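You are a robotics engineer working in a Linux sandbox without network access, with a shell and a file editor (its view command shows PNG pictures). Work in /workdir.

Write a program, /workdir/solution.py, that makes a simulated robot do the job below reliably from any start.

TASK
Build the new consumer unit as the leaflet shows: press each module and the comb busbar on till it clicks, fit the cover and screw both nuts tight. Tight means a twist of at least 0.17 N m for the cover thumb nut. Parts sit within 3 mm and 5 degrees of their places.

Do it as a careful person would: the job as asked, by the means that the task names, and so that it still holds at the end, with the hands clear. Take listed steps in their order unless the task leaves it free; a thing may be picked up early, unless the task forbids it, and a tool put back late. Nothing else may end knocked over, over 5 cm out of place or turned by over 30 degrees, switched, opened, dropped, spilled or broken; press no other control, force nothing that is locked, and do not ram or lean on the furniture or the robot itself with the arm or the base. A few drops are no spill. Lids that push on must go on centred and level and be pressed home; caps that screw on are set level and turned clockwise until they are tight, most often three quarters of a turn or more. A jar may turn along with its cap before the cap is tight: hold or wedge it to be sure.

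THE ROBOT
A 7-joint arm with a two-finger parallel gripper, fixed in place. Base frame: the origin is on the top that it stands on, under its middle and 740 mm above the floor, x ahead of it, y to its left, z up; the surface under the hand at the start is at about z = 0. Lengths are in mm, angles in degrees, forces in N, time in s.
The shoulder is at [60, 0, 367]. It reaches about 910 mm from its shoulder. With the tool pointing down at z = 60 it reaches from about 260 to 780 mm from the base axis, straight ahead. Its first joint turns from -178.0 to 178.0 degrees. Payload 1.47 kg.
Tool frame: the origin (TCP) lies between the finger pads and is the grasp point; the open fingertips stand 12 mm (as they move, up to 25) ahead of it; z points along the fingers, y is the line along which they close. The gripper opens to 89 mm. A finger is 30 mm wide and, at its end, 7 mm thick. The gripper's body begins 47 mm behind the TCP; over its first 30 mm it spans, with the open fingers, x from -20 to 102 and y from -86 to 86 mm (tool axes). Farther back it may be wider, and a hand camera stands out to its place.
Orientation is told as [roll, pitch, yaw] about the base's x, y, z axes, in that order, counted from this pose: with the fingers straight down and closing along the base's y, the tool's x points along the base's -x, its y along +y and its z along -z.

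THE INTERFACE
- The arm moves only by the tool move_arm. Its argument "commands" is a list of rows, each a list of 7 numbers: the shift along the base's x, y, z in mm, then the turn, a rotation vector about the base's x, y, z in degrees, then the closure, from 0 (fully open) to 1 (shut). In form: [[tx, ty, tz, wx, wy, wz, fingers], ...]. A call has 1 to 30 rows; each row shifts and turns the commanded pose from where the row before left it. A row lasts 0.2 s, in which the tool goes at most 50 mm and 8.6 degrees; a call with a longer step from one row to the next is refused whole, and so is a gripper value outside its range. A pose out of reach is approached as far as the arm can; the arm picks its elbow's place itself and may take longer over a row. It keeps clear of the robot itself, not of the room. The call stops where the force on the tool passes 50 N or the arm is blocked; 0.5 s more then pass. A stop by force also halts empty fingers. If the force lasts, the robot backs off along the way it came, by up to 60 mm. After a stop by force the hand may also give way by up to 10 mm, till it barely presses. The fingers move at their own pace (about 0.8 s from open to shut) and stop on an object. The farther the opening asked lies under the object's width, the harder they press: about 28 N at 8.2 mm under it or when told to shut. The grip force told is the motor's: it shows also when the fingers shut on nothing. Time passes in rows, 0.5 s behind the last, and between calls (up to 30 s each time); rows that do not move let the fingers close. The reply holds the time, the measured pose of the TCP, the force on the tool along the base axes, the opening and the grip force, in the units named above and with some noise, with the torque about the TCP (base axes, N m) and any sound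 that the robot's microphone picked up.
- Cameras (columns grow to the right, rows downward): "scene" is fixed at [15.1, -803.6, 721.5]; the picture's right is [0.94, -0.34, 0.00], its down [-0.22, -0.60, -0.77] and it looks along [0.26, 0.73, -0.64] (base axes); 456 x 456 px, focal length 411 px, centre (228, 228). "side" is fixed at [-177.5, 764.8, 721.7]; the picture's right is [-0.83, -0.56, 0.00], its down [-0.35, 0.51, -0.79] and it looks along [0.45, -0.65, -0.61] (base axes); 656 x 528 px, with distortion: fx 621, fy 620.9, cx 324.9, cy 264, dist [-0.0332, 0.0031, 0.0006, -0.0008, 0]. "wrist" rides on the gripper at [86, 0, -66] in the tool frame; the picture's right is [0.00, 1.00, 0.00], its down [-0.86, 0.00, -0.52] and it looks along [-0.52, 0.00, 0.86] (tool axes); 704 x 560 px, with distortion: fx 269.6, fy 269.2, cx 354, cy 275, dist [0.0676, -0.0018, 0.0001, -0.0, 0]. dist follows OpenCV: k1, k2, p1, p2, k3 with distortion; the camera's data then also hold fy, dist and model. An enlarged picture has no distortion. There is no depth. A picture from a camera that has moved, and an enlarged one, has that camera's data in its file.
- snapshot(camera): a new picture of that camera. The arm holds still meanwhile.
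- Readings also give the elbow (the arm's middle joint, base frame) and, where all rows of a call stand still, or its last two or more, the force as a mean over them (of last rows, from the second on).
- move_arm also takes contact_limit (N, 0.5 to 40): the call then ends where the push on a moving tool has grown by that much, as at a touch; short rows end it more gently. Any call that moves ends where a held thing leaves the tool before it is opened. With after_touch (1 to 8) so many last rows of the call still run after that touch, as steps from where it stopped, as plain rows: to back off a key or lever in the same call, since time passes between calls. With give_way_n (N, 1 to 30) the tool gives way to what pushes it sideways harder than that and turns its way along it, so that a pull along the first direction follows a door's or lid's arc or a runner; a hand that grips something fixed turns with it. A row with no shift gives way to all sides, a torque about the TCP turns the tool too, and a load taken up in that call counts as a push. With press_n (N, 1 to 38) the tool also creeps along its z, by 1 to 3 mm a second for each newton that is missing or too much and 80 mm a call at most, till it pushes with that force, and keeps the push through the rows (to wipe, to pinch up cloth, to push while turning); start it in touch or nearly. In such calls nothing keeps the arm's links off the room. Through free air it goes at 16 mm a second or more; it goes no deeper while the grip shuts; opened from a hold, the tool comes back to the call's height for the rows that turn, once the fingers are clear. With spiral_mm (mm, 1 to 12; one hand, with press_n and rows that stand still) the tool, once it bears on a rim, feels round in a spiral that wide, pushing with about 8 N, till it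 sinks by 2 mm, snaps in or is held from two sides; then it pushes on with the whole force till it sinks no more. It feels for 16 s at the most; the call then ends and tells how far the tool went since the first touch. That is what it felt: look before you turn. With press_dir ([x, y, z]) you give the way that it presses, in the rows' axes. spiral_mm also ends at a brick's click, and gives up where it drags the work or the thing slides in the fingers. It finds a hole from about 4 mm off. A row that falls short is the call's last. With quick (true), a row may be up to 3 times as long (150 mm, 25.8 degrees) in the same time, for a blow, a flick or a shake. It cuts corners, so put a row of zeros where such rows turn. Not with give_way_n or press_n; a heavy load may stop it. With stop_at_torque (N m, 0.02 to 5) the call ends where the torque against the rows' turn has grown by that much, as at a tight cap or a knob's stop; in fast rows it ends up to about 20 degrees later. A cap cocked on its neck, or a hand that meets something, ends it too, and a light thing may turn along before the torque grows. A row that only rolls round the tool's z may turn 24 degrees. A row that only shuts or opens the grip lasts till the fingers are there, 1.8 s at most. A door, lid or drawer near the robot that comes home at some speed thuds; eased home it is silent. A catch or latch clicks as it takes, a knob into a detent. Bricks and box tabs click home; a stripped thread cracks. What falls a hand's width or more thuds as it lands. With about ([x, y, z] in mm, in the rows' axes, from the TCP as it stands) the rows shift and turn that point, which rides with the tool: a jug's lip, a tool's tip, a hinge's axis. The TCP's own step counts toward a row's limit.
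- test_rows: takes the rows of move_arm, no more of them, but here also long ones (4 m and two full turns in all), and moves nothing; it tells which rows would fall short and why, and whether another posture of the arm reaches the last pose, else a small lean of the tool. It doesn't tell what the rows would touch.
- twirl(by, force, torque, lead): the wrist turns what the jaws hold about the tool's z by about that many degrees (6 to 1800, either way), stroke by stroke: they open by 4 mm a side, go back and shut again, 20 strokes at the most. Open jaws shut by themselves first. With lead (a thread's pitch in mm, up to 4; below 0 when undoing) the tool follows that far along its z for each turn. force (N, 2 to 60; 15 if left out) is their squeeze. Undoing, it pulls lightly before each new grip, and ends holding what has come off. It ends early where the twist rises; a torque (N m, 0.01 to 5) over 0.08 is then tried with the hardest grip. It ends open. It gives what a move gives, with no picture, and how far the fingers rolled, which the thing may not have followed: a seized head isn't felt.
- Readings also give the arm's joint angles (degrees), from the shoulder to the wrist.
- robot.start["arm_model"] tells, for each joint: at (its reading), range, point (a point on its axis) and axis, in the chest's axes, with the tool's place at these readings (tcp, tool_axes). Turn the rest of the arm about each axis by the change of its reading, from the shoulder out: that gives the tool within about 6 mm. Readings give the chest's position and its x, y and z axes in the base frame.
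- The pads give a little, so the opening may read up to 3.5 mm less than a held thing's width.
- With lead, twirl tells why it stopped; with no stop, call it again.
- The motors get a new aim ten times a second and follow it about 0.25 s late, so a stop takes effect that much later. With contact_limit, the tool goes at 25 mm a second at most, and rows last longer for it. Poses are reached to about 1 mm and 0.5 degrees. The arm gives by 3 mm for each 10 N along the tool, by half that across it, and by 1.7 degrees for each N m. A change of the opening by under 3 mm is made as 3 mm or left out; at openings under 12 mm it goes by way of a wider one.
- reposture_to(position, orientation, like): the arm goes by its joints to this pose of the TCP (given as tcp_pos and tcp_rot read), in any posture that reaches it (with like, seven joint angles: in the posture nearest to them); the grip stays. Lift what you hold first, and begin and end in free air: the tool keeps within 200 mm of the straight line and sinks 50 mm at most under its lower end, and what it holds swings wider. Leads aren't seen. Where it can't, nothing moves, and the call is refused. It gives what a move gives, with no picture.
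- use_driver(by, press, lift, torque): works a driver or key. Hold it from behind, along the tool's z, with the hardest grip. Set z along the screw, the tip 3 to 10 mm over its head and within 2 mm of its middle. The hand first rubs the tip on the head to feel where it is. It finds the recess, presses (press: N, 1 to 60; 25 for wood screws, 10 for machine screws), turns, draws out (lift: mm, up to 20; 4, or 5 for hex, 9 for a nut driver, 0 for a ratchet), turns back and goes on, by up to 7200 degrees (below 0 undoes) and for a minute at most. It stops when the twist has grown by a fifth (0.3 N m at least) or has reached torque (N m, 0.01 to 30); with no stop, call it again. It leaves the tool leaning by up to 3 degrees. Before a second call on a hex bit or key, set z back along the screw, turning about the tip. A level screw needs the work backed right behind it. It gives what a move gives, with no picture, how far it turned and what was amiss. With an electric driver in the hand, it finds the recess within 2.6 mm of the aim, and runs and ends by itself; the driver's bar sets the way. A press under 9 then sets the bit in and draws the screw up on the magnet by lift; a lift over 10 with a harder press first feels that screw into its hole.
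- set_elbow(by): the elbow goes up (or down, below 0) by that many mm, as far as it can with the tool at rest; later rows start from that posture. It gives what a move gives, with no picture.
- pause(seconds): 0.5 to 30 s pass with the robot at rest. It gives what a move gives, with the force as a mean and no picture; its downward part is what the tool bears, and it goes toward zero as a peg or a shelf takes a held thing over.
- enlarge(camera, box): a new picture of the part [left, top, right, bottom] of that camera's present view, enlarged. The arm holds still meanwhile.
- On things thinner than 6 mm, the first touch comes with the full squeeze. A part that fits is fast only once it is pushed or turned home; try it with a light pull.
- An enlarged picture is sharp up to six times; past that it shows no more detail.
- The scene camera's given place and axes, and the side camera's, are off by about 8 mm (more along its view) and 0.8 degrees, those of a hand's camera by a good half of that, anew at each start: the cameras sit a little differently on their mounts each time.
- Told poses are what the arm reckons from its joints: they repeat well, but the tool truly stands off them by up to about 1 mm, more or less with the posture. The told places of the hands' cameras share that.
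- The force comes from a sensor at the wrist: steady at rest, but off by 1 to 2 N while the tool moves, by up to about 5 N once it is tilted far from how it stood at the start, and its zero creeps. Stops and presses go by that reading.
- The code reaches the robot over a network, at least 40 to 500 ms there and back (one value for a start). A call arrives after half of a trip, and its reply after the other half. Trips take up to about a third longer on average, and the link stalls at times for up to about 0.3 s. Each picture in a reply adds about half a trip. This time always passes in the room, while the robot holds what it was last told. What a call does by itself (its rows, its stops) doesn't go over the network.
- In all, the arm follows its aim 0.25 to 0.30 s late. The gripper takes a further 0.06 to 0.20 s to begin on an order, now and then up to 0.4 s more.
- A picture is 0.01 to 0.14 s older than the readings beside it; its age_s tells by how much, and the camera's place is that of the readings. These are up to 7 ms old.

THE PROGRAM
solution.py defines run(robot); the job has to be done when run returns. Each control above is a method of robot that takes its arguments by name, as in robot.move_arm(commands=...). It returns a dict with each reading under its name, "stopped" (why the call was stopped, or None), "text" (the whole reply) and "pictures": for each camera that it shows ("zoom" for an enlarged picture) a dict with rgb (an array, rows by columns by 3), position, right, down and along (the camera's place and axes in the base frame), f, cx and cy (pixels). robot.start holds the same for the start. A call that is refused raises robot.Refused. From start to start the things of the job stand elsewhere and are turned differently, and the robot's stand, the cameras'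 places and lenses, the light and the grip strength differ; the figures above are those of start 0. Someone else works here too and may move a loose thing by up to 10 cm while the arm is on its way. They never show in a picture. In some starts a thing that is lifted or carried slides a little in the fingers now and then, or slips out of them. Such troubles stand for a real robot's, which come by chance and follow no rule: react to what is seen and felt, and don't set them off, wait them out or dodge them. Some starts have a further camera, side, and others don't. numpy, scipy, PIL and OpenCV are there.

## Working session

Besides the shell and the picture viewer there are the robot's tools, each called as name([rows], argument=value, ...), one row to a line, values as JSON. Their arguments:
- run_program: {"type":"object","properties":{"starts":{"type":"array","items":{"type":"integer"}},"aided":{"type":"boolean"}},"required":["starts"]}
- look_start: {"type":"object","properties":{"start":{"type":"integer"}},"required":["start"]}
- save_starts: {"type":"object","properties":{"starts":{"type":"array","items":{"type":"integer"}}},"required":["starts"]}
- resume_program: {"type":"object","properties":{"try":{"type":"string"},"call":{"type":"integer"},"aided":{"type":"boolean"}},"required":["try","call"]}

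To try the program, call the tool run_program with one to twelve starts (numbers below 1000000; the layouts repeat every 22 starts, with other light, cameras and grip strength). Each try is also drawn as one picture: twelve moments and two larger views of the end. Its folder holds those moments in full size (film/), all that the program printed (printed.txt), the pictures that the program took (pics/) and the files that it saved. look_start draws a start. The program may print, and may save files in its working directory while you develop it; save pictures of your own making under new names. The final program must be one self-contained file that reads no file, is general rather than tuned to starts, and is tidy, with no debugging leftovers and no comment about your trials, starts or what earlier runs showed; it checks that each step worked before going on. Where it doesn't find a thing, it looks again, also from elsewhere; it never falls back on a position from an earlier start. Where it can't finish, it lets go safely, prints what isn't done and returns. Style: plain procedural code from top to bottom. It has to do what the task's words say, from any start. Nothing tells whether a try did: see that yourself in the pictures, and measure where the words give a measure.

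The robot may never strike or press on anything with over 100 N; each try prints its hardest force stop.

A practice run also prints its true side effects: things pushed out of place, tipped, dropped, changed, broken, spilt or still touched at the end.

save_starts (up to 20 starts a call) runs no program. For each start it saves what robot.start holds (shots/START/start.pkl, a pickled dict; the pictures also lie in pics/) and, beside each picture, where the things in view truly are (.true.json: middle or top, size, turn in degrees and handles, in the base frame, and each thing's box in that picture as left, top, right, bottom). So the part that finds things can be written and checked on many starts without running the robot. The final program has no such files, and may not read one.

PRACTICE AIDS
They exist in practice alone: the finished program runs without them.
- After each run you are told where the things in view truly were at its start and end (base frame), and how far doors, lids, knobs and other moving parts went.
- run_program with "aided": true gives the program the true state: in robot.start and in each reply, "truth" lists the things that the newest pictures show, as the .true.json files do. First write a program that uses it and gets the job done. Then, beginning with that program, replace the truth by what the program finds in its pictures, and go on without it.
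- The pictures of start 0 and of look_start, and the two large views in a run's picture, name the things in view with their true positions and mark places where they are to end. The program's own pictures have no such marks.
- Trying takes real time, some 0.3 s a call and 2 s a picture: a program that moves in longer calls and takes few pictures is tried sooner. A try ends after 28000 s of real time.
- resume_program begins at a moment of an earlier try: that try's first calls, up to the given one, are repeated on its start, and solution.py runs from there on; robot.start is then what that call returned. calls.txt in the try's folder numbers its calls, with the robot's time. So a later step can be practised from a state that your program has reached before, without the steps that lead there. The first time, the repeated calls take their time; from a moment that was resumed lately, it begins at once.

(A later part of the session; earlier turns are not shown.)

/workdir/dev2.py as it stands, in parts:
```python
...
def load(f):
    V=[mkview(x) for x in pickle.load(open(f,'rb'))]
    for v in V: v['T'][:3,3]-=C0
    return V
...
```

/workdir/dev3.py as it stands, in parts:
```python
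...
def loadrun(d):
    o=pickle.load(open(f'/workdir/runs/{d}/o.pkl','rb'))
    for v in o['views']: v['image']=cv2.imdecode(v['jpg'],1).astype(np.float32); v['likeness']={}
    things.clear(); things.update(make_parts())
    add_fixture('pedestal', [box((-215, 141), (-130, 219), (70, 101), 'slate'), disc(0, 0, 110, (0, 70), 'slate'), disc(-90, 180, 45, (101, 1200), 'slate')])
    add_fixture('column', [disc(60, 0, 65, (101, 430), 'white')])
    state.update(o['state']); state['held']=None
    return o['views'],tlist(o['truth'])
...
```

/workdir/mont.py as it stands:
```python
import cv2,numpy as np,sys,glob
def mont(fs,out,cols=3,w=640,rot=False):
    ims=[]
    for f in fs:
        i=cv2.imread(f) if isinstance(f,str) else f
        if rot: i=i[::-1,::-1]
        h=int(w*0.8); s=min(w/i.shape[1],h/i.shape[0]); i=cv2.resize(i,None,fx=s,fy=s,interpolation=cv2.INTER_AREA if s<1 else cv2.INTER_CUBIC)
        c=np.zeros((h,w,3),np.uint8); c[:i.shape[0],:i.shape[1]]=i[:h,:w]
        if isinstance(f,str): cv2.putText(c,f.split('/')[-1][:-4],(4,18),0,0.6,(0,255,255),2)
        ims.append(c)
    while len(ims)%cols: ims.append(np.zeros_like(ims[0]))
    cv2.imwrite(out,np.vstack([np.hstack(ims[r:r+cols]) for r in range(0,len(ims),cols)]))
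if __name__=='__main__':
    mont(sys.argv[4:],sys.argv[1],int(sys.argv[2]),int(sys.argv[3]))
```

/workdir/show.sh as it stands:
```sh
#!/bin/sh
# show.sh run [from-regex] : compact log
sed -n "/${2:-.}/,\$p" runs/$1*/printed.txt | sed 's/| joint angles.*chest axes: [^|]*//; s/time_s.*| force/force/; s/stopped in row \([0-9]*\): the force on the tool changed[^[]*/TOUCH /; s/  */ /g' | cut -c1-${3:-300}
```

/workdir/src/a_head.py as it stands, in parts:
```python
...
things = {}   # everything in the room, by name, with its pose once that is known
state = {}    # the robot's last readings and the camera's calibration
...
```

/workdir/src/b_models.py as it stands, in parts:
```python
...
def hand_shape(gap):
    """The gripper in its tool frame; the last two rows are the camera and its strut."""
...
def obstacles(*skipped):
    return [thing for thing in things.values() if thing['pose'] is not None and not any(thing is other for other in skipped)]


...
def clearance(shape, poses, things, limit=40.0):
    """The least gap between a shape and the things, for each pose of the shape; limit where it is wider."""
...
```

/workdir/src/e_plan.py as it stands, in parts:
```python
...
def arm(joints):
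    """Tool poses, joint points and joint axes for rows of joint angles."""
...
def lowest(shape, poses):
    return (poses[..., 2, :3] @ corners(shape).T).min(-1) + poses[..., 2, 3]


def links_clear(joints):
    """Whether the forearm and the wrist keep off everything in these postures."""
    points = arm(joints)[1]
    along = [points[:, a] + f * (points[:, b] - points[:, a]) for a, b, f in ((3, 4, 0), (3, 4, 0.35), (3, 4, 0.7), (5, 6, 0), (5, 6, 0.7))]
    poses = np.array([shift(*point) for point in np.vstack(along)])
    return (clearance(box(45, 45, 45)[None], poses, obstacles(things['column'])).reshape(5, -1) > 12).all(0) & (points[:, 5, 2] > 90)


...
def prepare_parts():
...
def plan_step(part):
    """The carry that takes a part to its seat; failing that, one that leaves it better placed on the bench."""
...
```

```bash
cd /workdir; cat src/g_steps.py src/h_job.py src/z_dev.py src/y_res.py src/y_run.py dev3.py
```

```text
# ---------------------------------------------------------------- getting to know the bench

def begin(robot):
    things.clear()
    things.update(make_parts())
    add_fixture('pedestal', [box((-215, 141), (-130, 219), (70, 101), 'slate'), disc(0, 0, 110, (0, 70), 'slate'),
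                          disc(-90, 180, 45, (101, 1200), 'slate')])
    add_fixture('column', [disc(60, 0, 65, (101, 430), 'white')])
    prepare_parts()
    state.update(held=None, heard='', built=['unit'], closure=0.0, mount=np.eye(4), height_slack=10, bench=np.array([[0, 0, -1e3]]))
    note(robot.start)
    picture = robot.start['pictures']['wrist']
    state['lens'] = lens_of(picture)
    state['camera_offset'] = picture['position'] - (state['tool'] @ CAMERA_ON_TOOL)[:3, 3]


def find(thing, views, centre=(250, 0), radius=900, least=SURE):
    """Search the views for a thing around a place, and keep its pose if it shows."""
    known, cell = scenery(thing), (3 if radius > 400 else 2) * (2 if size_of(thing) > 200 else 1)
    sure, T = search(thing, make_map(views, known, centre, radius, cell), known, thing['rests'])
    log('find', thing, T, sure)
    thing['pose'] = T if sure > least else None
    return sure > least


def find_large_things(views):
    pixels = np.vstack([view['image'][:400:4, ::4].reshape(-1, 3) for view in views])
    state['white'] = np.median(pixels[pixels.min(1) > np.percentile(pixels.min(1), 91)], 0)
    state['bench'] = find_bench(make_map(views, scenery(), (250, 0), 950, 6))
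    for name in ('unit', 'leaflet', 'cover'):
        find(things[name], views, least=SURE / 3)


def take_stock(views):
    """Search views of the whole bench for everything that is still loose."""
    for thing in things.values():
        if 'rests' in thing and thing['name'] not in state['built']:
            find(thing, views)


def mark_stands():
    """Modules that stand in a row do so in a slotted stand, which is in the hand's way as well."""
    upright = [things[name] for name in MODULES if things[name]['pose'] is not None and things[name]['pose'][2, 2] > 0.9]
    while upright:
        T = upright[0]['pose'] @ shift(z=-upright[0]['pose'][2, 3])
        places = apply(inv(T), [module['pose'][:3, 3] for module in upright])
        in_row = (np.abs(places[:, 0]) < 165) & (np.abs(places[:, 1]) < 8 + 0.1 * np.abs(places[:, 0]))
        if in_row.sum() > 1:
            row = places[in_row][np.argsort(places[in_row, 0])]
            frame = T @ shift(*row[0, :2]) @ turn(z=np.degrees(np.arctan2(*(row[-1] - row[0])[1::-1])))
            add_fixture(f"stand of the {upright[0]['name']}", [box((-24, np.ptp(row[:, 0]) + 24), 51, (0, 22), 'pine')], frame, False)
        upright = [module for module, taken in zip(upright, in_row) if not taken]


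def calibrate(robot):
    """Find the unit's exact pose and the camera's true place on the hand, from pictures all round the unit."""
    base, views, fits = things['unit'], [], []
    for joints in viewpoints(base, 300, 6):
        travel(robot, joints)
        views.append(look(robot, around(base, 15)))
    find(base, views, middle(base), 400, 0)
    for yaw in (0, 180):
        trial = dict(base, pose=shift(*base['pose'][:2, 3]) @ turn(z=heading(base['pose']) + yaw))
        fits.append(fit(trial, views, scenery(base), (10, 10, 0.5, 0.1, 0.1, 3), (14, 12, 10, 8, 6, 5, 4, 3, 2, 2, 1.5, 1, 1), mount_slack=(6, 0.7)))
    base['pose'], edges, state['mount'] = max(fits, key=lambda found: found[1])
    log('calibration', [round(float(f[1]), 2) for f in fits], state['mount'][:3, 3], rotvec(state['mount'][:3, :3]), base['pose'][:3, 3], heading(base['pose']))
    state['height_slack'] = 1
    if edges < 0.55:
        raise RuntimeError("the unit's base can't be made out")


def mark_wall():
    """Keep out of what lies beyond the bench's back edge."""
    T, steps = things['unit']['pose'], np.arange(300, 900, 10)
    on_bench = bench_margin(apply(T, steps[:, None] * [0, 1, 0])) > 0
    back = steps[on_bench].max(initial=400)
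    log('wall', back)
    add_fixture('wall', [box(1500, (back, back + 80), (0, 1500))], T, False)
# ---------------------------------------------------------------- handling the parts

def close_views(robot, part, margin):
    views = []
    for joints in viewpoints(part, 220 + 0.4 * size_of(part), 2):
        travel(robot, joints)
        views.append(look(robot, around(part, margin)))
    return views


def locate(robot, part):
    """Find a part's exact pose from close by; where it isn't there, look over the whole bench."""
    for _ in range(3):
        if part['pose'] is not None and find(part, close_views(robot, part, 60), middle(part), 200):
            return
        take_stock(survey(robot))
    raise RuntimeError(f"the {part['name']} can't be found")


def reach(robot, T, limit=8):
    """Move the tool to T with care, and give how far short of it a touch ended the move."""
    reply = glide(robot, T, contact_limit=limit)
    log('touch short by', apart(T, state['tool'])[0]) if reply['stopped'] else 0
    check_hold()
    return apart(T, state['tool'])[0] if reply['stopped'] else 0.0


def leave(robot, way):
    """Take the way out from where the tool is."""
    start = state['tool']
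    glide(robot, way['corner'] @ start, 40)
    glide(robot, way['hover'] @ start, 100)
    check_hold()


def take(robot, part, plan):
    """Grip a part as planned and lift it."""
    way, planned = plan['pick'], part['pose']
    set_gap(robot, way['gap'])
    travel(robot, way['joints'])
    sure, part['pose'] = judge(part, planned, [look(robot, around(part, 25))], scenery(part), 4)
    log('hover', part, part['pose'], sure, apart(planned, part['pose']))
    if sure < 0.7 * SURE or apart(planned, part['pose'])[0] > 6:
        raise RuntimeError(f"the {part['name']} isn't where it was")
    T = part['pose'] @ plan['grip']
    settle(robot, way['hover'] @ T, 0.6)
    start = state['tool']
    if reach(robot, way['corner'] @ T) > 3 or reach(robot, T) > 3:
        glide(robot, start, 60)
        raise RuntimeError(f"the fingers met something on their way to the {part['name']}")
    settle(robot, T, 0.6)
    part.update(in_hand=inv(state['tool']) @ part['pose'], width=plan['width'])
    reply = set_gap(robot, plan['width'] - 10)
    log('grip', reply['finger_gap'], reply['grip_force'], reply['force'])
    if not -4.5 < state['gap'] - plan['width'] < 2.5:
        set_gap(robot, way['gap'])
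        leave(robot, way)
        raise RuntimeError(f"the fingers didn't close on the {part['name']} as they should")
    state['held'] = part
    leave(robot, way)
    see_in_hand(part, look(robot, around(part, 15)), 5)


def see_in_hand(part, view, reach_mm):
    """Fit the held part in a view: it may have slid and turned between the pads."""
    reaches = reach_mm * np.array([1, 0.8, 0.6, 0.45, 0.3, 0.2, 0.15, 0.15])
    T, edges, _ = fit(part, [view], scenery(part), (4, 0.5, 3, 1, 6, 1), reaches.clip(0.8), state['tool'][:3, :3])
    change = inv(state['tool']) @ T @ inv(part['in_hand'])
    log('in hand', round(edges, 2), apply(change, apply(inv(state['tool']), middle(part))) - apply(inv(state['tool']), middle(part)), rotvec(change[:3, :3]))
    part.update(pose=T, in_hand=inv(state['tool']) @ T)


def let_go(robot, way):
    state['held'] = None
    set_gap(robot, way['gap'])
    leave(robot, way)


def put_down(robot, part, plan):
    """Stand the held part on the bench."""
    way = plan['place']
    travel(robot, way['joints'])
    see_in_hand(part, look(robot, around(part, 15)), 5)
    T = plan['target'] @ inv(part['in_hand'])
    settle(robot, way['hover'] @ T, 0.6)
    start = state['tool']
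    if reach(robot, way['corner'] @ T) > 3 or reach(robot, shift(z=-4) @ T, 4) > 8:
        glide(robot, start, 60)
        raise RuntimeError(f"the {part['name']} met something on its way down")
    log('put', part['pose'][2, 3] - plan['target'][2, 3])
    let_go(robot, way)


def built_unit():
    """The unit and what is already fitted to it, as one thing."""
    shapes = [things['unit']['shape']]
    for name in state['built'][1:]:
        shapes.append(things[name]['shape'] + np.r_[np.tile(things[name]['seat'][:3, 3], 2), 0, 0])
    return dict(things['unit'], shape=np.vstack(shapes))


def bring(robot, part, T):
    """Bring the held part to the pose T: sideways first, then straight down with care."""
    tool = T @ inv(part['in_hand'])
    rise = state['tool'][2, 3] - tool[2, 3]
    if rise > 2:
        settle(robot, shift(z=rise) @ tool)
        if reach(robot, tool) > 1.5:
            reply = note(robot.move_arm(commands=[[0] * 6 + [state['closure']]] * 3, press_n=8, press_dir=[0, 0, -1], spiral_mm=3))
            log('spiral', reply['text'])
            return
    settle(robot, tool)


def line_up(robot, part, plan):
    """Lower the held part to just over its seat, steering by pictures that show both. Gives the seat as last seen."""
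    part['seat'], built = inv(things['unit']['pose']) @ plan['target'], built_unit()
    travel(robot, plan['place']['joints'])
    for aside, height in part['stages'] + part['stages'][-1:]:
        target = dict(part, pose=built['pose'] @ part['seat'])
        view = look(robot, np.vstack([around(part, 15), around(target, 30)]))
        see_in_hand(part, view, 3)
        built['pose'], edges, _ = fit(built, [view], [part], (3, 3, 0.5, 0.05, 0.05, 0.5), (3, 2, 1.5, 1, 0.8))
        off = inv(built['pose'] @ part['seat']) @ part['pose']
        log('sight', round(edges, 2), (inv(things['unit']['pose']) @ built['pose'])[:3, 3], 'off', off[:3, 3], rotvec(off[:3, :3]))
        bring(robot, part, built['pose'] @ shift(aside, 0, height) @ part['seat'])
    return built['pose'] @ part['seat']


def press(robot, force, rows=6):
    return note(robot.move_arm(commands=[[0] * 6 + [state['closure']]] * rows, press_n=force, press_dir=[0, 0, -1]))


def press_home(robot, part, seat):
    state['heard'] = ''
    reach(robot, shift(z=-2) @ seat @ inv(part['in_hand']), 5)
    log('touch', (inv(seat) @ part['pose'])[:3, 3])
    for force in (14, 26, 38):
        reply = press(robot, force)
        log('press', force, (inv(seat) @ part['pose'])[:3, 3], reply['force'])
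        if 'snap' in state['heard']:
            break
    reply = press(robot, 3)
    log('eased', (inv(seat) @ part['pose'])[:3, 3], reply['force'])


def set_on(robot, part, seat):
    reach(robot, shift(z=-2) @ seat @ inv(part['in_hand']), 6)
    log('touch', (inv(seat) @ part['pose'])[:3, 3], DEV['reply']['force'])


def screw_on(robot, part, seat):
    set_on(robot, part, seat)
    for _ in range(3):
        reply = note(robot.twirl(by=1080, force=15, torque=0.25, lead=1.0))
        log('twirl', (inv(seat) @ part['pose'])[:3, 3], reply['text'])
        if 'rose' in reply['text'] or 'tight' in reply['text']:
            break


def seated(robot, part):
    """Whether pictures from two sides show the part on its seat."""
    seat = things['unit']['pose'] @ part['seat']
    part['pose'] = seat
    views = close_views(robot, part, 30)
    part['pose'], edges, _ = fit(part, views, scenery(part), (3, 3, 3, 3, 3, 3), (5, 4, 3, 2, 1.5, 1, 1))
    off = inv(seat) @ part['pose']
    log('seated', round(edges, 2), off[:3, 3], rotvec(off[:3, :3]))
    return True


def install(robot, part):
    finish = screw_on if part['name'] in NUTS else set_on if part['name'] == 'cover' else press_home
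    for _ in range(4):
        locate(robot, part)
        plan = plan_step(part)
        log('plan', plan['final'], plan['width'], plan['pick']['gap'], plan['place']['gap'], plan['grip'][:3, 3], plan['grip'][:3, 2], plan['target'][:3, 3])
        take(robot, part, plan)
        if not plan['final']:
            put_down(robot, part, plan)
            continue
        finish(robot, part, line_up(robot, part, plan))
        let_go(robot, plan['place'])
        if seated(robot, part):
            state['built'].append(part['name'])
            return


def run(robot):
    begin(robot)
    views = survey(robot)
    find_large_things(views)
    calibrate(robot)
    take_stock(views)
    mark_stands()
    mark_wall()
    for name in [*MODULES, 'busbar', 'cover', *NUTS]:
        log('=====', name)
        install(robot, things[name])


import pickle, time, traceback
np.set_printoptions(precision=2, suppress=True, linewidth=200)
DEV = {'views': [], 'truth': [], 'tag': '', 't': 0, 'calls': 0}
_look, _note, _swing, _run = look, note, swing, run
def log(*a):
    a = list(a)
    if len(a) > 2 and isinstance(a[1], dict):
        T = a[2]
        a[1:3] = [a[1]['name'][:8], None if T is None else '%s yaw %.0f up %s' % (middle(dict(a[1], pose=T)).round(1), heading(T), T[2, :3].round(1))]
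    if a[0] == '=====': DEV['tag'] = a[1]
    print('[%d v%d %.0fs]' % (DEV['calls'], len(DEV['views']) - 1, DEV['t']), *[round(float(x), 2) if isinstance(x, (float, np.floating)) else np.array(x) if isinstance(x, tuple) else x.replace('\n', ' | ') if isinstance(x, str) else x for x in a])
def look(robot, points=None):
    v = _look(robot, points)
    DEV['views'].append(dict(jpg=cv2.imencode('.jpg', v['image'].round().astype(np.uint8), [1, 97, cv2.IMWRITE_JPEG_SAMPLING_FACTOR, cv2.IMWRITE_JPEG_SAMPLING_FACTOR_444])[1], K=v['K'], told=v['told'], hand=v['hand'], tag=DEV['tag'], mount=state['mount'],
                             poses={n: t['pose'] for n, t in things.items()}, held=state['held'] and state['held']['name'], t=DEV['t'], tool=state['tool'], joints=state['joints'], gap=state['gap'], built=list(state['built']), truth=DEV.get('lasttruth')))
    return v
def swing(robot, joints):
    t, q = DEV['t'], state['joints']
    _swing(robot, joints)
    if np.abs(joints - state['joints'])[[1, 3, 4, 5, 6]].max() > 15: log('swing off', joints.round(), state['joints'].round())
class Spy:
    def __init__(self, robot): self.r = robot
    def __getattr__(self, name):
        f = getattr(self.r, name)
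        if name in ('start', 'Refused'): return f
        def call(**k):
            r = f(**k); DEV['calls'] += 1; DEV['t'] = r.get('time_s', DEV['t'])
            if 'truth' in r: DEV['lasttruth'] = r['truth']
            if name != 'enlarge': DEV['reply'] = r
            if len(DEV['views']) < 14: DEV['truth'] += r.get('truth', [])
            s = [l for l in r['text'].split('\n') if any(w in l.lower() for w in ('sound', 'thud', 'click', 'crack', 'heard'))]
            if s: log('SOUND', s)
            if r.get('stopped') and 'contact_limit' not in k: log('STOP', name, r['stopped'])
            return r
        return call
def run(robot):
    t0 = time.process_time(); DEV['tag'] = 'survey'
    try:
        _run(Spy(robot))
    except Exception:
        print(traceback.format_exc()[-900:])
    finally:
        log('cpu', time.process_time() - t0)
        pickle.dump(dict(views=DEV['views'], truth=DEV['truth'], state={k: v for k, v in state.items() if k != 'held'},
                         things={n: {k: v for k, v in t.items() if k != 'grips'} for n, t in things.items()}), open('o.pkl', 'wb'))


def restore(robot, run_name, index):
    import pickle
    begin(robot)
    o = pickle.load(open(f'/workdir/runs/{run_name}/o.pkl', 'rb')); v = o['views'][index]
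    for k in ('white', 'bench', 'camera_offset', 'lens', 'height_slack'): state[k] = o['state'][k]
    state['mount'], state['built'] = v['mount'], list(o['views'][min(index + 1, len(o['views']) - 1)]['built'])
    for n, t in o['things'].items():
        if n not in things: things[n] = t
        things[n]['pose'] = v['poses'].get(n)
        if 'seat' in t: things[n]['seat'] = t['seat']
    state['closure'] = float(np.clip(1 - state['gap'] / 88.7, 0, 1))
    if v['held']:
        part = things[v['held']]; part.update(in_hand=inv(v['tool']) @ part['pose'], width=part['seating_width']); state['held'] = part
        state['closure'] = 1 - (part['width'] - 10) / 88.7
def run(robot):
    robot.start['pictures'] = {'wrist': dict(f=1, cx=0, cy=0, position=np.zeros(3))}
    restore(robot, '013_start88', 86)
    part = things['blanking module']
    locate(robot, part)
    c = middle(part)
    for yaw in (-15, 15, 165, 195):
        cam = shift(*c) @ turn(z=heading(part['pose']) + yaw) @ turn(x=180 - 48) @ shift(z=-290)
        for roll in (0, 90, -90, 180):
            T = cam @ turn(z=roll) @ inv(CAMERA_ON_TOOL)
            q, e = postures(T[None])
            if np.isfinite(e[0]) and clearance(hand_shape(88), T, obstacles())[0] > 25 and links_clear(q)[0] and lowest(hand_shape(88), T) > 100:
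                travel(robot, q[0]); look(robot, around(part, 5)); log('view', yaw, roll); break
    _locate = locate
    def loc(robot, p):
        _locate(robot, p)
        if p is part and abs(heading(p['pose'])) < 90: p['pose'] = p['pose'] @ turn(z=180)
    globals()['locate'] = loc
    part['seats'] = part['seats'][:1]
    install(robot, part)
import pickle,sys,time,os,glob
_f=[f for f in sorted(glob.glob('/workdir/src/[a-h]_*.py'))]
exec(compile(''.join(open(f).read() for f in _f),'all','exec'))
import dev
from mont import mont
np.set_printoptions(precision=2,suppress=True,linewidth=170)
if 'state' not in globals(): state={}
state['mount']=np.eye(4)
def oldviews(O):
    V=[]
    for tag,T,pic,gap in O:
        v=dev.view(pic,T); M=pose(Rotation.from_euler('xyz',(-31.13,0,90),degrees=True).as_matrix(),(86.41,0,-66.13))
        told=v['T'].copy(); told[:3,3]=T[:3,3]+(told@inv(M))[:3,:3]@M[:3,3]
        im=v['im'].astype(np.float32)
        if 'dist' in pic:
            m=cv2.undistort(np.full(im.shape[:2],255,np.uint8),v['K'],np.array(pic['dist']))<250
            im=cv2.inpaint(v['im'],m.astype(np.uint8),1,cv2.INPAINT_NS).astype(np.float32) if 0 else im
        V.append(dict(im=v['im'],image=cv2.GaussianBlur(im,(0,0),.8),K=v['K'],told=told,hand=[dict(shape=hand_shape(gap)[:-2],pose=told@inv(M))],tag=tag))
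    return V
def wire(v,things,s=1,im=None):
    if im is None: im=cv2.resize(np.clip(v['image'],0,255).astype(np.uint8)[...,::-1],None,fx=s,fy=s,interpolation=cv2.INTER_CUBIC)
    c=camera_of(v)
    for t in things:
        e=visible_edges(v,c,t['shape'],t['pose'],[o for o in things if o is not t]+v['hand'],1.5)
        for a in project(v['K'],c,apply(t['pose'],e[0])): cv2.circle(im,tuple(int(x) for x in (a+.5)*s),1,(255,0,255),-1)
    return im
NAMES={'consumer unit cover':'cover','red isolator switch':'isolator','earth leakage breaker':'rcd','purple toggle breaker':'purple','blue toggle breaker':'blue','orange toggle breaker':'orange','yellow toggle breaker':'yellow','green toggle breaker':'green','grey blanking module':'blank','comb busbar':'busbar','cover thumb nut':'nut','consumer unit leaflet':'leaflet','grooved block':'block','slotted stand':'stand'}
def tlist(t):
    o=[]
    for x in t:
        n=NAMES[x['name']]
        if not any(a==n and np.linalg.norm(np.array(x['centre'])-b['centre'])<8 for a,b in o): o.append((n,x))
    return o
def centred(R,c,sh): return pose(R,np.array(c)-R@bounds(sh).mean(0))
NAMES.update({'earth leakage breaker':'earth leakage breaker','grey blanking module':'blanking module',**{f'{c} toggle breaker':f'{c} breaker' for c in 'purple blue orange yellow green'.split()}})
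def white_of(V):
    px=np.vstack([v['image'][30:420:4,40:660:4].reshape(-1,3) for v in V]); m=px.min(1); return np.median(px[m>np.percentile(m,93)],0)
def loadrun(d):
    o=pickle.load(open(f'/workdir/runs/{d}/o.pkl','rb'))
    for v in o['views']: v['image']=cv2.imdecode(v['jpg'],1).astype(np.float32); v['likeness']={}
    things.clear(); things.update(make_parts())
    add_fixture('pedestal', [box((-215, 141), (-130, 219), (70, 101), 'slate'), disc(0, 0, 110, (0, 70), 'slate'), disc(-90, 180, 45, (101, 1200), 'slate')])
    add_fixture('column', [disc(60, 0, 65, (101, 430), 'white')])
    state.update(o['state']); state['held']=None
    return o['views'],tlist(o['truth'])
def err(th,T,t):
    c=middle(dict(th,pose=T)); e=[(np.linalg.norm(c-x['centre']),(heading(T)-x['yaw']+180)%360-180 if x['tilt']<80 else 0) for a,x in t if a in th['name']]
    return '%.0f/%.0f'%min(e) if e else '?'

def log(*a):
    a=list(a)
    if len(a)>2 and isinstance(a[1],dict):
        T=a[2]; a[1:3]=[a[1]['name'][:8],None if T is None else '%s yaw %.0f up %s'%(middle(dict(a[1],pose=T)).round(1),heading(T),T[2,:3].round(1))]
    print(*[round(float(x),2) if isinstance(x,(float,np.floating)) else x for x in a])
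```

View /workdir/v/a.png

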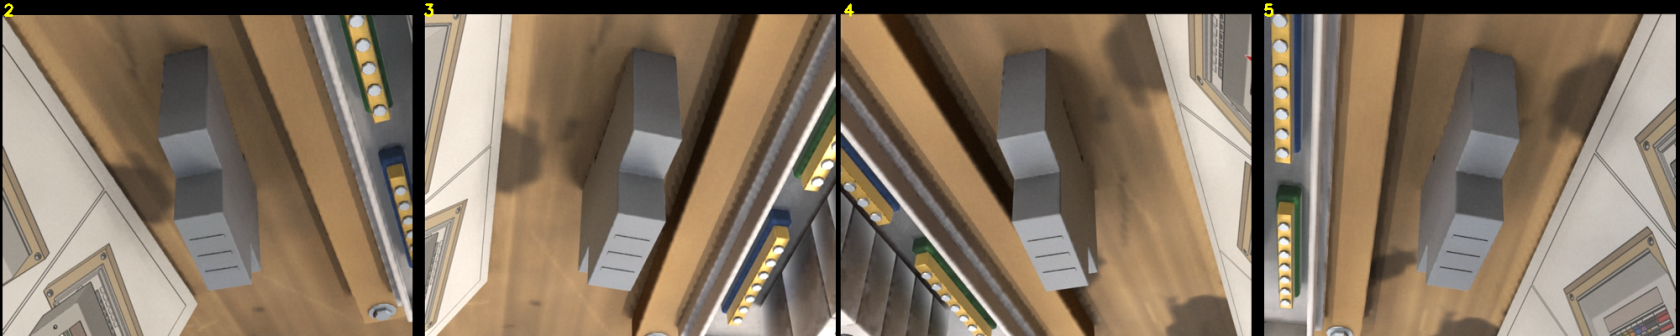

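```bash
cd /workdir; ./show.sh 016 . 250; ls runs; nproc; free -g
```

```text
[4 v1 612s] find blanking [437. 5.6 32.3] yaw 175 up [-0. 0. 1.] 0.58
[6 v2 617s] view -15 0
[8 v3 618s] view 15 0
[11 v4 622s] view 165 0
[13 v5 623s] view 195 0
[17 v7 629s] find blanking [437. 5.3 32.1] yaw 175 up [-0. 0. 1.] 0.78
[17 v7 629s] plan True 45.0 65.0 65.0 [ 8.5 0. 72.19] [ 0. 0. -1.] [310.75 -80.07 28.82]
[20 v8 636s] hover blanking [437.3 5.3 32.4] yaw 175 up [0. 0. 1.] 0.5 [0.4 0.13]
[25 v8 645s] grip 44.9 24.6 [0.1, 0.9, 0.3]
[28 v9 648s] in hand 0.72 [-0.13 -0.45 -0.09] [0.09 0.4 0.05]
[30 v10 651s] in hand 0.91 [-0.25 -0.26 0.26] [ 0.02 -0.22 -0.06]
[30 v10 651s] sight 0.86 [ 0.26 -0.17 0.05] off [ 0.16 -0.3 91.53] [-0.33 0.07 -0.18]
[34 v11 656s] in hand 0.91 [-0.07 0.17 -0.32] [-0.05 -0.08 -0.07]
[34 v11 656s] sight 0.91 [0.75 0.06 0.49] off [ 1.59 -0.43 29.92] [ 0.11 -0.01 0.13]
[43 v12 665s] in hand 0.84 [ 0.49 -0.13 0.19] [0.17 0.53 0.24]
[43 v12 665s] sight 0.87 [ 0.66 -0.2 0.41] off [-0.88 -0.04 7.59] [-0.05 0.52 -0.43]
[46 v12 668s] touch short by 6.96
[46 v12 668s] touch [-0.15 0.84 4.92]
[47 v12 670s] press 14 [-0.59 1.07 3.25] [-2.6, -5.0, 14.0]
[48 v12 672s] SOUND ['heard: snap']
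[48 v12 672s] press 26 [-0.61 -0.1 -1.84] [-7.1, -3.8, 24.0]
[49 v12 674s] eased [-0.36 -0.18 -1.87] [-2.5, -6.5, 2.9]
[56 v14 683s] seated 0.81 [ 0.2 -0.68 0.26] [-0.99 -0.15 -0.08]
[56 v14 683s] cpu 9.73
003_start0
004_start0
005_start18
006_start0
007_start0
008_start44
008_start45
008_start46
008_start47
008_start49
008_start50
008_start55
008_start57
008_start62
008_start63
009_start0
010_start66
011_start88
012_start88
013_start88
014_start88
015_start88
016_start88
2
               total        used        free      shared  buff/cache   available
Mem:               3           0           3           0           0           3
Swap:              0           0           0
```

```bash
cd /workdir; ./show.sh 015 . 220 | head -30; ls runs/015*/ runs/016*; grep -n "" runs/015*/calls.txt | sed -n 420,470p | cut -c1-200
```

```text
[0 v-1 0s] ===== blanking module
[4 v1 612s] find blanking [436.7 5.4 32. ] yaw -6 up [-0. -0. 1.] 0.59
[4 v1 612s] plan True 45.0 65.0 65.0 [ 8.5 0. 72.19] [ 0. 0. -1.] [310.75 -80.07 28.82]
[7 v2 618s] hover blanking [436.8 5.7 32.7] yaw -5 up [-0. -0. 1.] 0.49 [0.73 0.47]
[7 v2 618s] settle [0.87 0.55 0.59] [ 0.07 -0.16 0.47]
[8 v2 620s] settle [-0.83 0.45 0.49] [ 0.08 -0.06 0.27]
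[9 v2 621s] settle [-0.03 -0.45 0.59] [ 0.08 -0.06 0.27]
[10 v2 622s] settle [-0.03 -0.35 -0.61] [ 0.08 -0.06 -0.23]
[12 v2 627s] reach None [1.02 0.48]
[13 v2 629s] reach None [0.59 0.29]
[13 v2 629s] settle [ 0.47 0.35 -0.05] [ 0.08 -0.06 0.27]
[14 v2 630s] grip 44.9 24.2 [-0.2, 0.7, 0.4]
[17 v3 633s] in hand 0.83 [-0.18 -0.12 0.37] [0.05 0.43 0.12]
[19 v4 635s] in hand 0.9 [ 0.31 0.09 -0.32] [-0.31 -0.65 -0.33]
[19 v4 635s] sight 0.81 [0.47 0.17 0.31] off [-0.12 0.26 90.99] [-0.35 -0.05 0.45]
[19 v4 635s] settle [-0.67 -2.05 0. ] [ 0.05 -0.35 -0.45]
[20 v4 637s] settle [0.23 0.15 0.4 ] [-0.25 0.05 -0.05]
[21 v4 638s] settle [0.13 0.15 0.3 ] [-0.25 0.05 -0.05]
[22 v4 641s] reach None [1.18 0.36]
[22 v4 641s] settle [ 0.83 -0.25 -0.81] [ 0.05 0.35 -0.05]
[23 v4 642s] settle [-0.57 -0.45 -0.41] [ 0.45 0.05 -0.05]
[24 v4 642s] settle [ 0.13 0.15 -0.01] [-0.25 -0.05 -0.05]
[25 v5 642s] in hand 0.83 [-0.5 0.09 -0.09] [-0.01 -0.21 0.02]
[25 v5 642s] sight 0.93 [0.59 0.01 0.62] off [ 1.1 -0.03 29.82] [-0.06 0.46 0.1 ]
[25 v5 642s] settle [-0.03 2.32 0. ] [-0.46 -0.06 -0.1 ]
[26 v5 644s] settle [-0.03 0.32 0.1 ] [ 0.24 -0.07 0.4 ]
[27 v5 645s] settle [-0.03 0.22 0.2 ] [ 0.24 -0.07 -0.1 ]
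[28 v5 646s] reach None [0.92 0.34]
[28 v5 646s] settle [-0.43 0.32 -0.75] [-0.06 0.34 -0. ]
[29 v5 647s] settle [-0.23 0.22 0.15] [-0.36 0.04 0. ]
runs/015_start88/:
calls.txt
film
film.png
o.pkl
pics
printed.txt
solution.py

runs/016_start88:
calls.txt
film
film.png
o.pkl
pics
printed.txt
solution.py
420:420 603.8 s reposture_to
421:421 609.2 s reposture_to
422:422 609.3 s enlarge
423:423 612.4 s reposture_to
424:424 612.5 s enlarge
425:425 616.8 s move_arm
426:426 618.5 s reposture_to
427:427 618.6 s enlarge
428:428 619.7 s move_arm
429:429 620.6 s move_arm
430:430 621.6 s move_arm
431:431 622.6 s move_arm
432:432 627.2 s move_arm
433:433 628.6 s move_arm
434:434 630.1 s move_arm
435:435 631.3 s move_arm
436:436 633.1 s move_arm
437:437 633.2 s enlarge
438:438 635.3 s reposture_to
439:439 635.3 s enlarge
440:440 636.6 s move_arm
441:441 637.6 s move_arm
442:442 640.6 s move_arm
443:443 641.6 s move_arm
444:444 642.5 s move_arm
445:445 642.6 s enlarge
446:446 643.9 s move_arm
447:447 644.9 s move_arm
448:448 646.3 s move_arm
449:449 647.3 s move_arm
450:450 647.4 s enlarge
451:451 648.6 s move_arm
452:452 649.6 s move_arm
453:453 650.6 s move_arm
454:454 651.5 s move_arm
455:455 652.8 s move_arm
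456:456 654.6 s move_arm
457:457 656.4 s move_arm
458:458 658.1 s move_arm
459:459 659.9 s move_arm
460:460 661.3 s move_arm
461:461 662.5 s move_arm
462:462 663.8 s move_arm
463:463 666.1 s reposture_to
464:464 666.2 s enlarge
465:465 668.9 s reposture_to
466:466 669.0 s enlarge
467:467 670.8 s reposture_to
468:468 670.9 s enlarge
469:469 674.0 s reposture_to
470:470 674.1 s enlarge
```

```bash
cd /workdir; ./show.sh 015 . 220 | grep -v -e settle -e "reach None" | sed -n 8,30p; ls runs/015*/pics | head -3; ls runs/015*/film; ls shots/0 shots/0/pics; python3 - <<'E'
import json,glob
for f in glob.glob('/workdir/shots/0/**/*.true.json',recursive=True)[:1]:
    for x in json.load(open(f)):
        print(x)
E
```

```text
[19 v4 635s] sight 0.81 [0.47 0.17 0.31] off [-0.12 0.26 90.99] [-0.35 -0.05 0.45]
[25 v5 642s] in hand 0.83 [-0.5 0.09 -0.09] [-0.01 -0.21 0.02]
[25 v5 642s] sight 0.93 [0.59 0.01 0.62] off [ 1.1 -0.03 29.82] [-0.06 0.46 0.1 ]
[30 v6 647s] in hand 0.67 [-0.12 0.13 0.33] [ 0.11 0.41 -0.02]
[30 v6 647s] sight 0.92 [ 0.61 -0.05 0.69] off [-0.73 0.27 7.49] [ 0.15 -0.04 0.01]
[35 v6 653s] reach TOUCH [2.25 0.08]
[35 v6 653s] touch [-0.54 0.24 0.21]
[36 v6 655s] press 14 [-0.52 1.09 -1.31] [-2.3, 1.2, 13.4]
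[37 v6 656s] press 26 [-0.54 0.09 -2.19] [-8.4, 1.7, 28.5]
[38 v6 658s] press 38 [-0.64 0.24 -3.19] [-10.9, 1.6, 35.5]
[39 v6 660s] eased [-0.59 -0.29 -2.92] [-0.7, 0.7, 3.2]
[46 v8 669s] seated 0.79 [ 0.04 -0.23 0.06] [-0.04 -0.12 -0.27]
[46 v8 669s] ===== busbar
[50 v10 674s] find busbar [ 502.3 -359.3 7.3] yaw -179 up [-0. 0.5 0.9] 0.9
[50 v10 674s] plan False 25.5 45.5 45.5 [ 0. 4.6 32.67] [ 0. -0.48 -0.88] [ 420. -439.7 0.27]
[53 v11 678s] hover busbar [ 501.6 -359.2 7.2] yaw -179 up [-0. 0.5 0.9] 0.89 [0.73 0.07]
[59 v11 689s] grip 26.4 26.5 [0.0, 0.8, 0.1]
[62 v12 692s] in hand 0.72 [-0.44 0.06 -0.37] [-0.22 0.17 0.44]
[64 v13 693s] in hand 0.78 [ 0.64 -0.18 -0.01] [-0.16 -0.06 0.04]
[70 v13 704s] reach TOUCH [4. 0.29]
[70 v13 704s] put -0.06
[77 v15 712s] find busbar [ 421.3 -430. 7.1] yaw 180 up [-0. 0.5 0.9] 0.84
[77 v15 712s] plan True 15.6 35.6 35.6 [ 0. -3.82 44.53] [ 0. -0.26 -0.97] [275.81 -17.13 66.48]
466_zoom.json
466_zoom.png
468_zoom.json
00_601s.png
01_633s.png
02_669s.png
03_705s.png
04_743s.png
05_785s.png
06_785s.png
07_827s.png
08_925s.png
09_988s.png
10_1040s.png
11_1046s.png
shots/0:
pics
start.pkl

shots/0/pics:
000_scene.json
000_scene.png
000_scene.true.json
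000_side.json
000_side.png
000_side.true.json
000_wrist.json
000_wrist.png
000_wrist.true.json
time_s
things
```

```bash
cd /workdir; ./show.sh 015 "===== busbar" 200 | grep -v -e settle -e "reach None" -e "in hand" | sed -n 8,60p; cat > /tmp/r.py <<'E'
import sys; sys.path.insert(0,'/workdir')
from dev3 import *
V,t=loadrun('015_start88'); o=pickle.load(open('runs/015_start88/o.pkl','rb'))
for n,x in o['things'].items():
    if n in things: things[n].update(x)
    else: things[n]=x
prepare_parts()
part=things['right nut']; part['width']=25; state['held']=part
print(state['joints'], state['tool'][:3,3], state['tool'][:3,2])
plan=plan_step(part); print(plan['final'],plan['place']['joints'])
J=np.linspace(state['joints'],plan['place']['joints'],12); T=arm(J)[0]
print(T[:,:3,3].T, lowest(hand_shape(25),T), clearance(hand_shape(25),T,obstacles(part)), links_clear(J))
E
python3 /tmp/r.py
```

```text
[77 v15 712s] find busbar [ 421.3 -430. 7.1] yaw 180 up [-0. 0.5 0.9] 0.84
[77 v15 712s] plan True 15.6 35.6 35.6 [ 0. -3.82 44.53] [ 0. -0.26 -0.97] [275.81 -17.13 66.48]
[80 v16 716s] hover busbar [ 421.2 -430.5 7.5] yaw 180 up [-0. 0.5 0.9] 0.9 [0.66 0.04]
[86 v16 727s] grip 16.0 25.6 [0.0, 0.7, 0.2]
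[91 v18 732s] sight 0.74 [ 0.26 -0.18 0.11] off [-1.65 -1.07 53.73] [-1.22 0.25 0.23]
[100 v19 740s] sight 0.79 [ 0.36 -0.4 0.33] off [ 0.19 0.4 29.66] [ 0.19 -0.34 -0.15]
[106 v20 746s] sight 0.79 [ 0.27 -0.16 0.66] off [ 0.43 1.59 12.8 ] [2.65 0.27 0.09]
[111 v20 751s] reach TOUCH [5.13 0.09]
[111 v20 751s] touch [0.27 0.31 3.1 ]
[112 v20 753s] press 14 [0.31 0.97 1.54] [-3.7, 1.0, 11.9]
[113 v20 755s] SOUND ['heard: snap']
[113 v20 755s] press 26 [ 0.31 -0.06 0.02] [-7.6, 1.1, 25.2]
[114 v20 757s] eased [ 0.21 -0.06 0.02] [-1.0, 0.8, 4.1]
[121 v22 767s] seated 0.7 [-0.01 0.06 0.63] [ 0.89 0.15 -0.53]
[121 v22 767s] ===== cover
[125 v24 774s] find cover [437.8 400.8 41.5] yaw -131 up [-0. 0. 1.] 0.79
[125 v24 774s] plan True 15.7 35.7 23.7 [ 0. 45.95 94.09] [ 0. 0. -1.] [310.78 0.93 25.66]
[128 v25 780s] hover cover [438.2 400.6 41.1] yaw -131 up [-0. 0. 1.] 0.81 [0.62 0.05]
[131 v25 788s] grip 16.0 26.3 [-0.1, 0.8, 0.0]
[136 v27 793s] sight 0.54 [-0.01 0.08 0.28] off [ 0.45 -0.96 95.64] [-0.29 -0.23 0.07]
[143 v28 801s] sight 0.57 [0.15 0.13 0.41] off [-0.11 -0.21 44.56] [0.01 0.13 0.08]
[149 v29 808s] sight 0.56 [ 0.41 -0.17 0.45] off [-0.15 0.46 18.14] [-0.04 0.1 -0.46]
[154 v29 813s] touch [-0.22 -0.54 0.03] [0.1, 0.4, 2.4]
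[161 v31 822s] seated 0.87 [-0.12 -0.79 0.14] [ 0.03 0.13 -0.01]
[161 v31 822s] ===== left nut
[166 v33 831s] find left nut [ 279.1 -487.6 9.6] yaw -15 up [-0. 0. 1.] 0.79
[166 v33 831s] plan True 25.0 45.0 45.0 [ 0. 0. 35.48] [ 0. 0. -1.] [310.71 113.82 92.44]
[169 v34 835s] hover left nut [ 278.6 -487.3 9.2] yaw -15 up [-0. 0. 1.] 0.77 [0.69 0.02]
[173 v34 844s] grip 24.8 26.6 [0.2, 0.6, -0.2]
[179 v36 852s] sight 0.87 [ 0.23 -0.63 0.2 ] off [ 0.28 -1.61 45.68] [-0.15 -0.84 -0.09]
[184 v37 857s] sight 0.82 [ 0.41 -0.79 0.17] off [-0.05 0.14 29.86] [0.15 0.22 0.02]
[187 v38 860s] sight 0.82 [ 0.56 -0.8 -0.06] off [-0.25 0.23 13.84] [-0.06 0.12 0.12]
[188 v38 862s] reach TOUCH [8.86 0.17]
[188 v38 862s] touch [-0.26 -0.51 6.84] [0.2, 0.6, 0.3]
[189 v38 925s] twirl [ 0.66 -0.39 3.43] force: [0.0, 0.6, -0.1] | mean force: [-0.02, 0.63, -0.09] | torque: [-0.1, 0.0, 0.0] | finger_gap: 38.1 | grip_force: 0.1 | fingers rolled: 1080.0 | strokes: 7
[190 v38 988s] twirl [-0.38 -0.25 1.73] force: [-0.2, 0.6, -0.3] | mean force: [-0.49, 0.74, 0.09] | torque: [-0.1, -0.03, 0.01] | finger_gap: 38.1 | grip_force: 0.2 | fingers rolled: 970.0 | strokes:
[191 v38 1012s] STOP twirl the twist at the wrist rose to the torque asked for
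[191 v38 1012s] twirl [0.85 0.65 2.24] force: [0.0, 0.6, -0.2] | mean force: [-0.07, 0.63, -0.13] | torque: [-0.1, 0.0, 0.0] | finger_gap: 37.6 | grip_force: 0.0 | fingers rolled: 121.0 | strokes: 3 |
[198 v40 1020s] seated 0.97 [0.27 0.42 0.67] [-0.18 -0.66 0. ]
[198 v40 1020s] ===== right nut
[203 v42 1027s] find right nu [ 155.3 -149.9 9.6] yaw -175 up [-0. 0. 1.] 0.67
[203 v42 1027s] plan False 25.0 45.0 45.0 [ 0. 5.15 34.8 ] [-0. -0.26 -0.97] [ 90. -430. 0.]
[206 v43 1033s] hover right nu [ 155. -149.7 9.2] yaw -175 up [-0. 0. 1.] 0.72 [0.54 0.01]
[211 v43 1043s] grip 24.8 25.7 [0.2, 0.7, -0.1]
Traceback (most recent call last):
 File "solution.py", line 1330, in run
 _run(Spy(robot))
 ~~~~^^^^^^^^^^^^
 File "solution.py", line 1289, in run
 install(robot, things[name])
 ~~~~~~~^^^^^^^^^^^^^^^^^^^^^
 File "solution.py", line 1247, in install
 put_down(robot, part, plan)
[-60.4 -28.4  -4.3 173.7   4.5  48.7  17.9] [ 154.4 -153.9  154.8] [-0.02  0.26 -0.97]
False [-86.51  20.1    0.   119.99   1.13  55.57   3.04]
[[ 154.6   155.83  155.82  154.47  151.73  147.51  141.78  134.5   125.64  115.2   103.21   89.69]
 [-153.8  -179.6  -205.87 -232.44 -259.15 -285.83 -312.3  -338.37 -363.85 -388.53 -412.24 -434.76]
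 [ 154.93  163.22  169.86  174.81  178.04  179.55  179.32  177.37  173.73  168.41  161.48  152.99]] [127.   135.24 141.81 146.7  149.89 151.36 151.11 149.16 145.52 140.24 133.36 124.94] [33.63 40.   40.   40.   40.   40.   40.   40.   40.   40.   40.   40.  ] [False  True  True  True  True  True  True  True  True  True  True  True]
```

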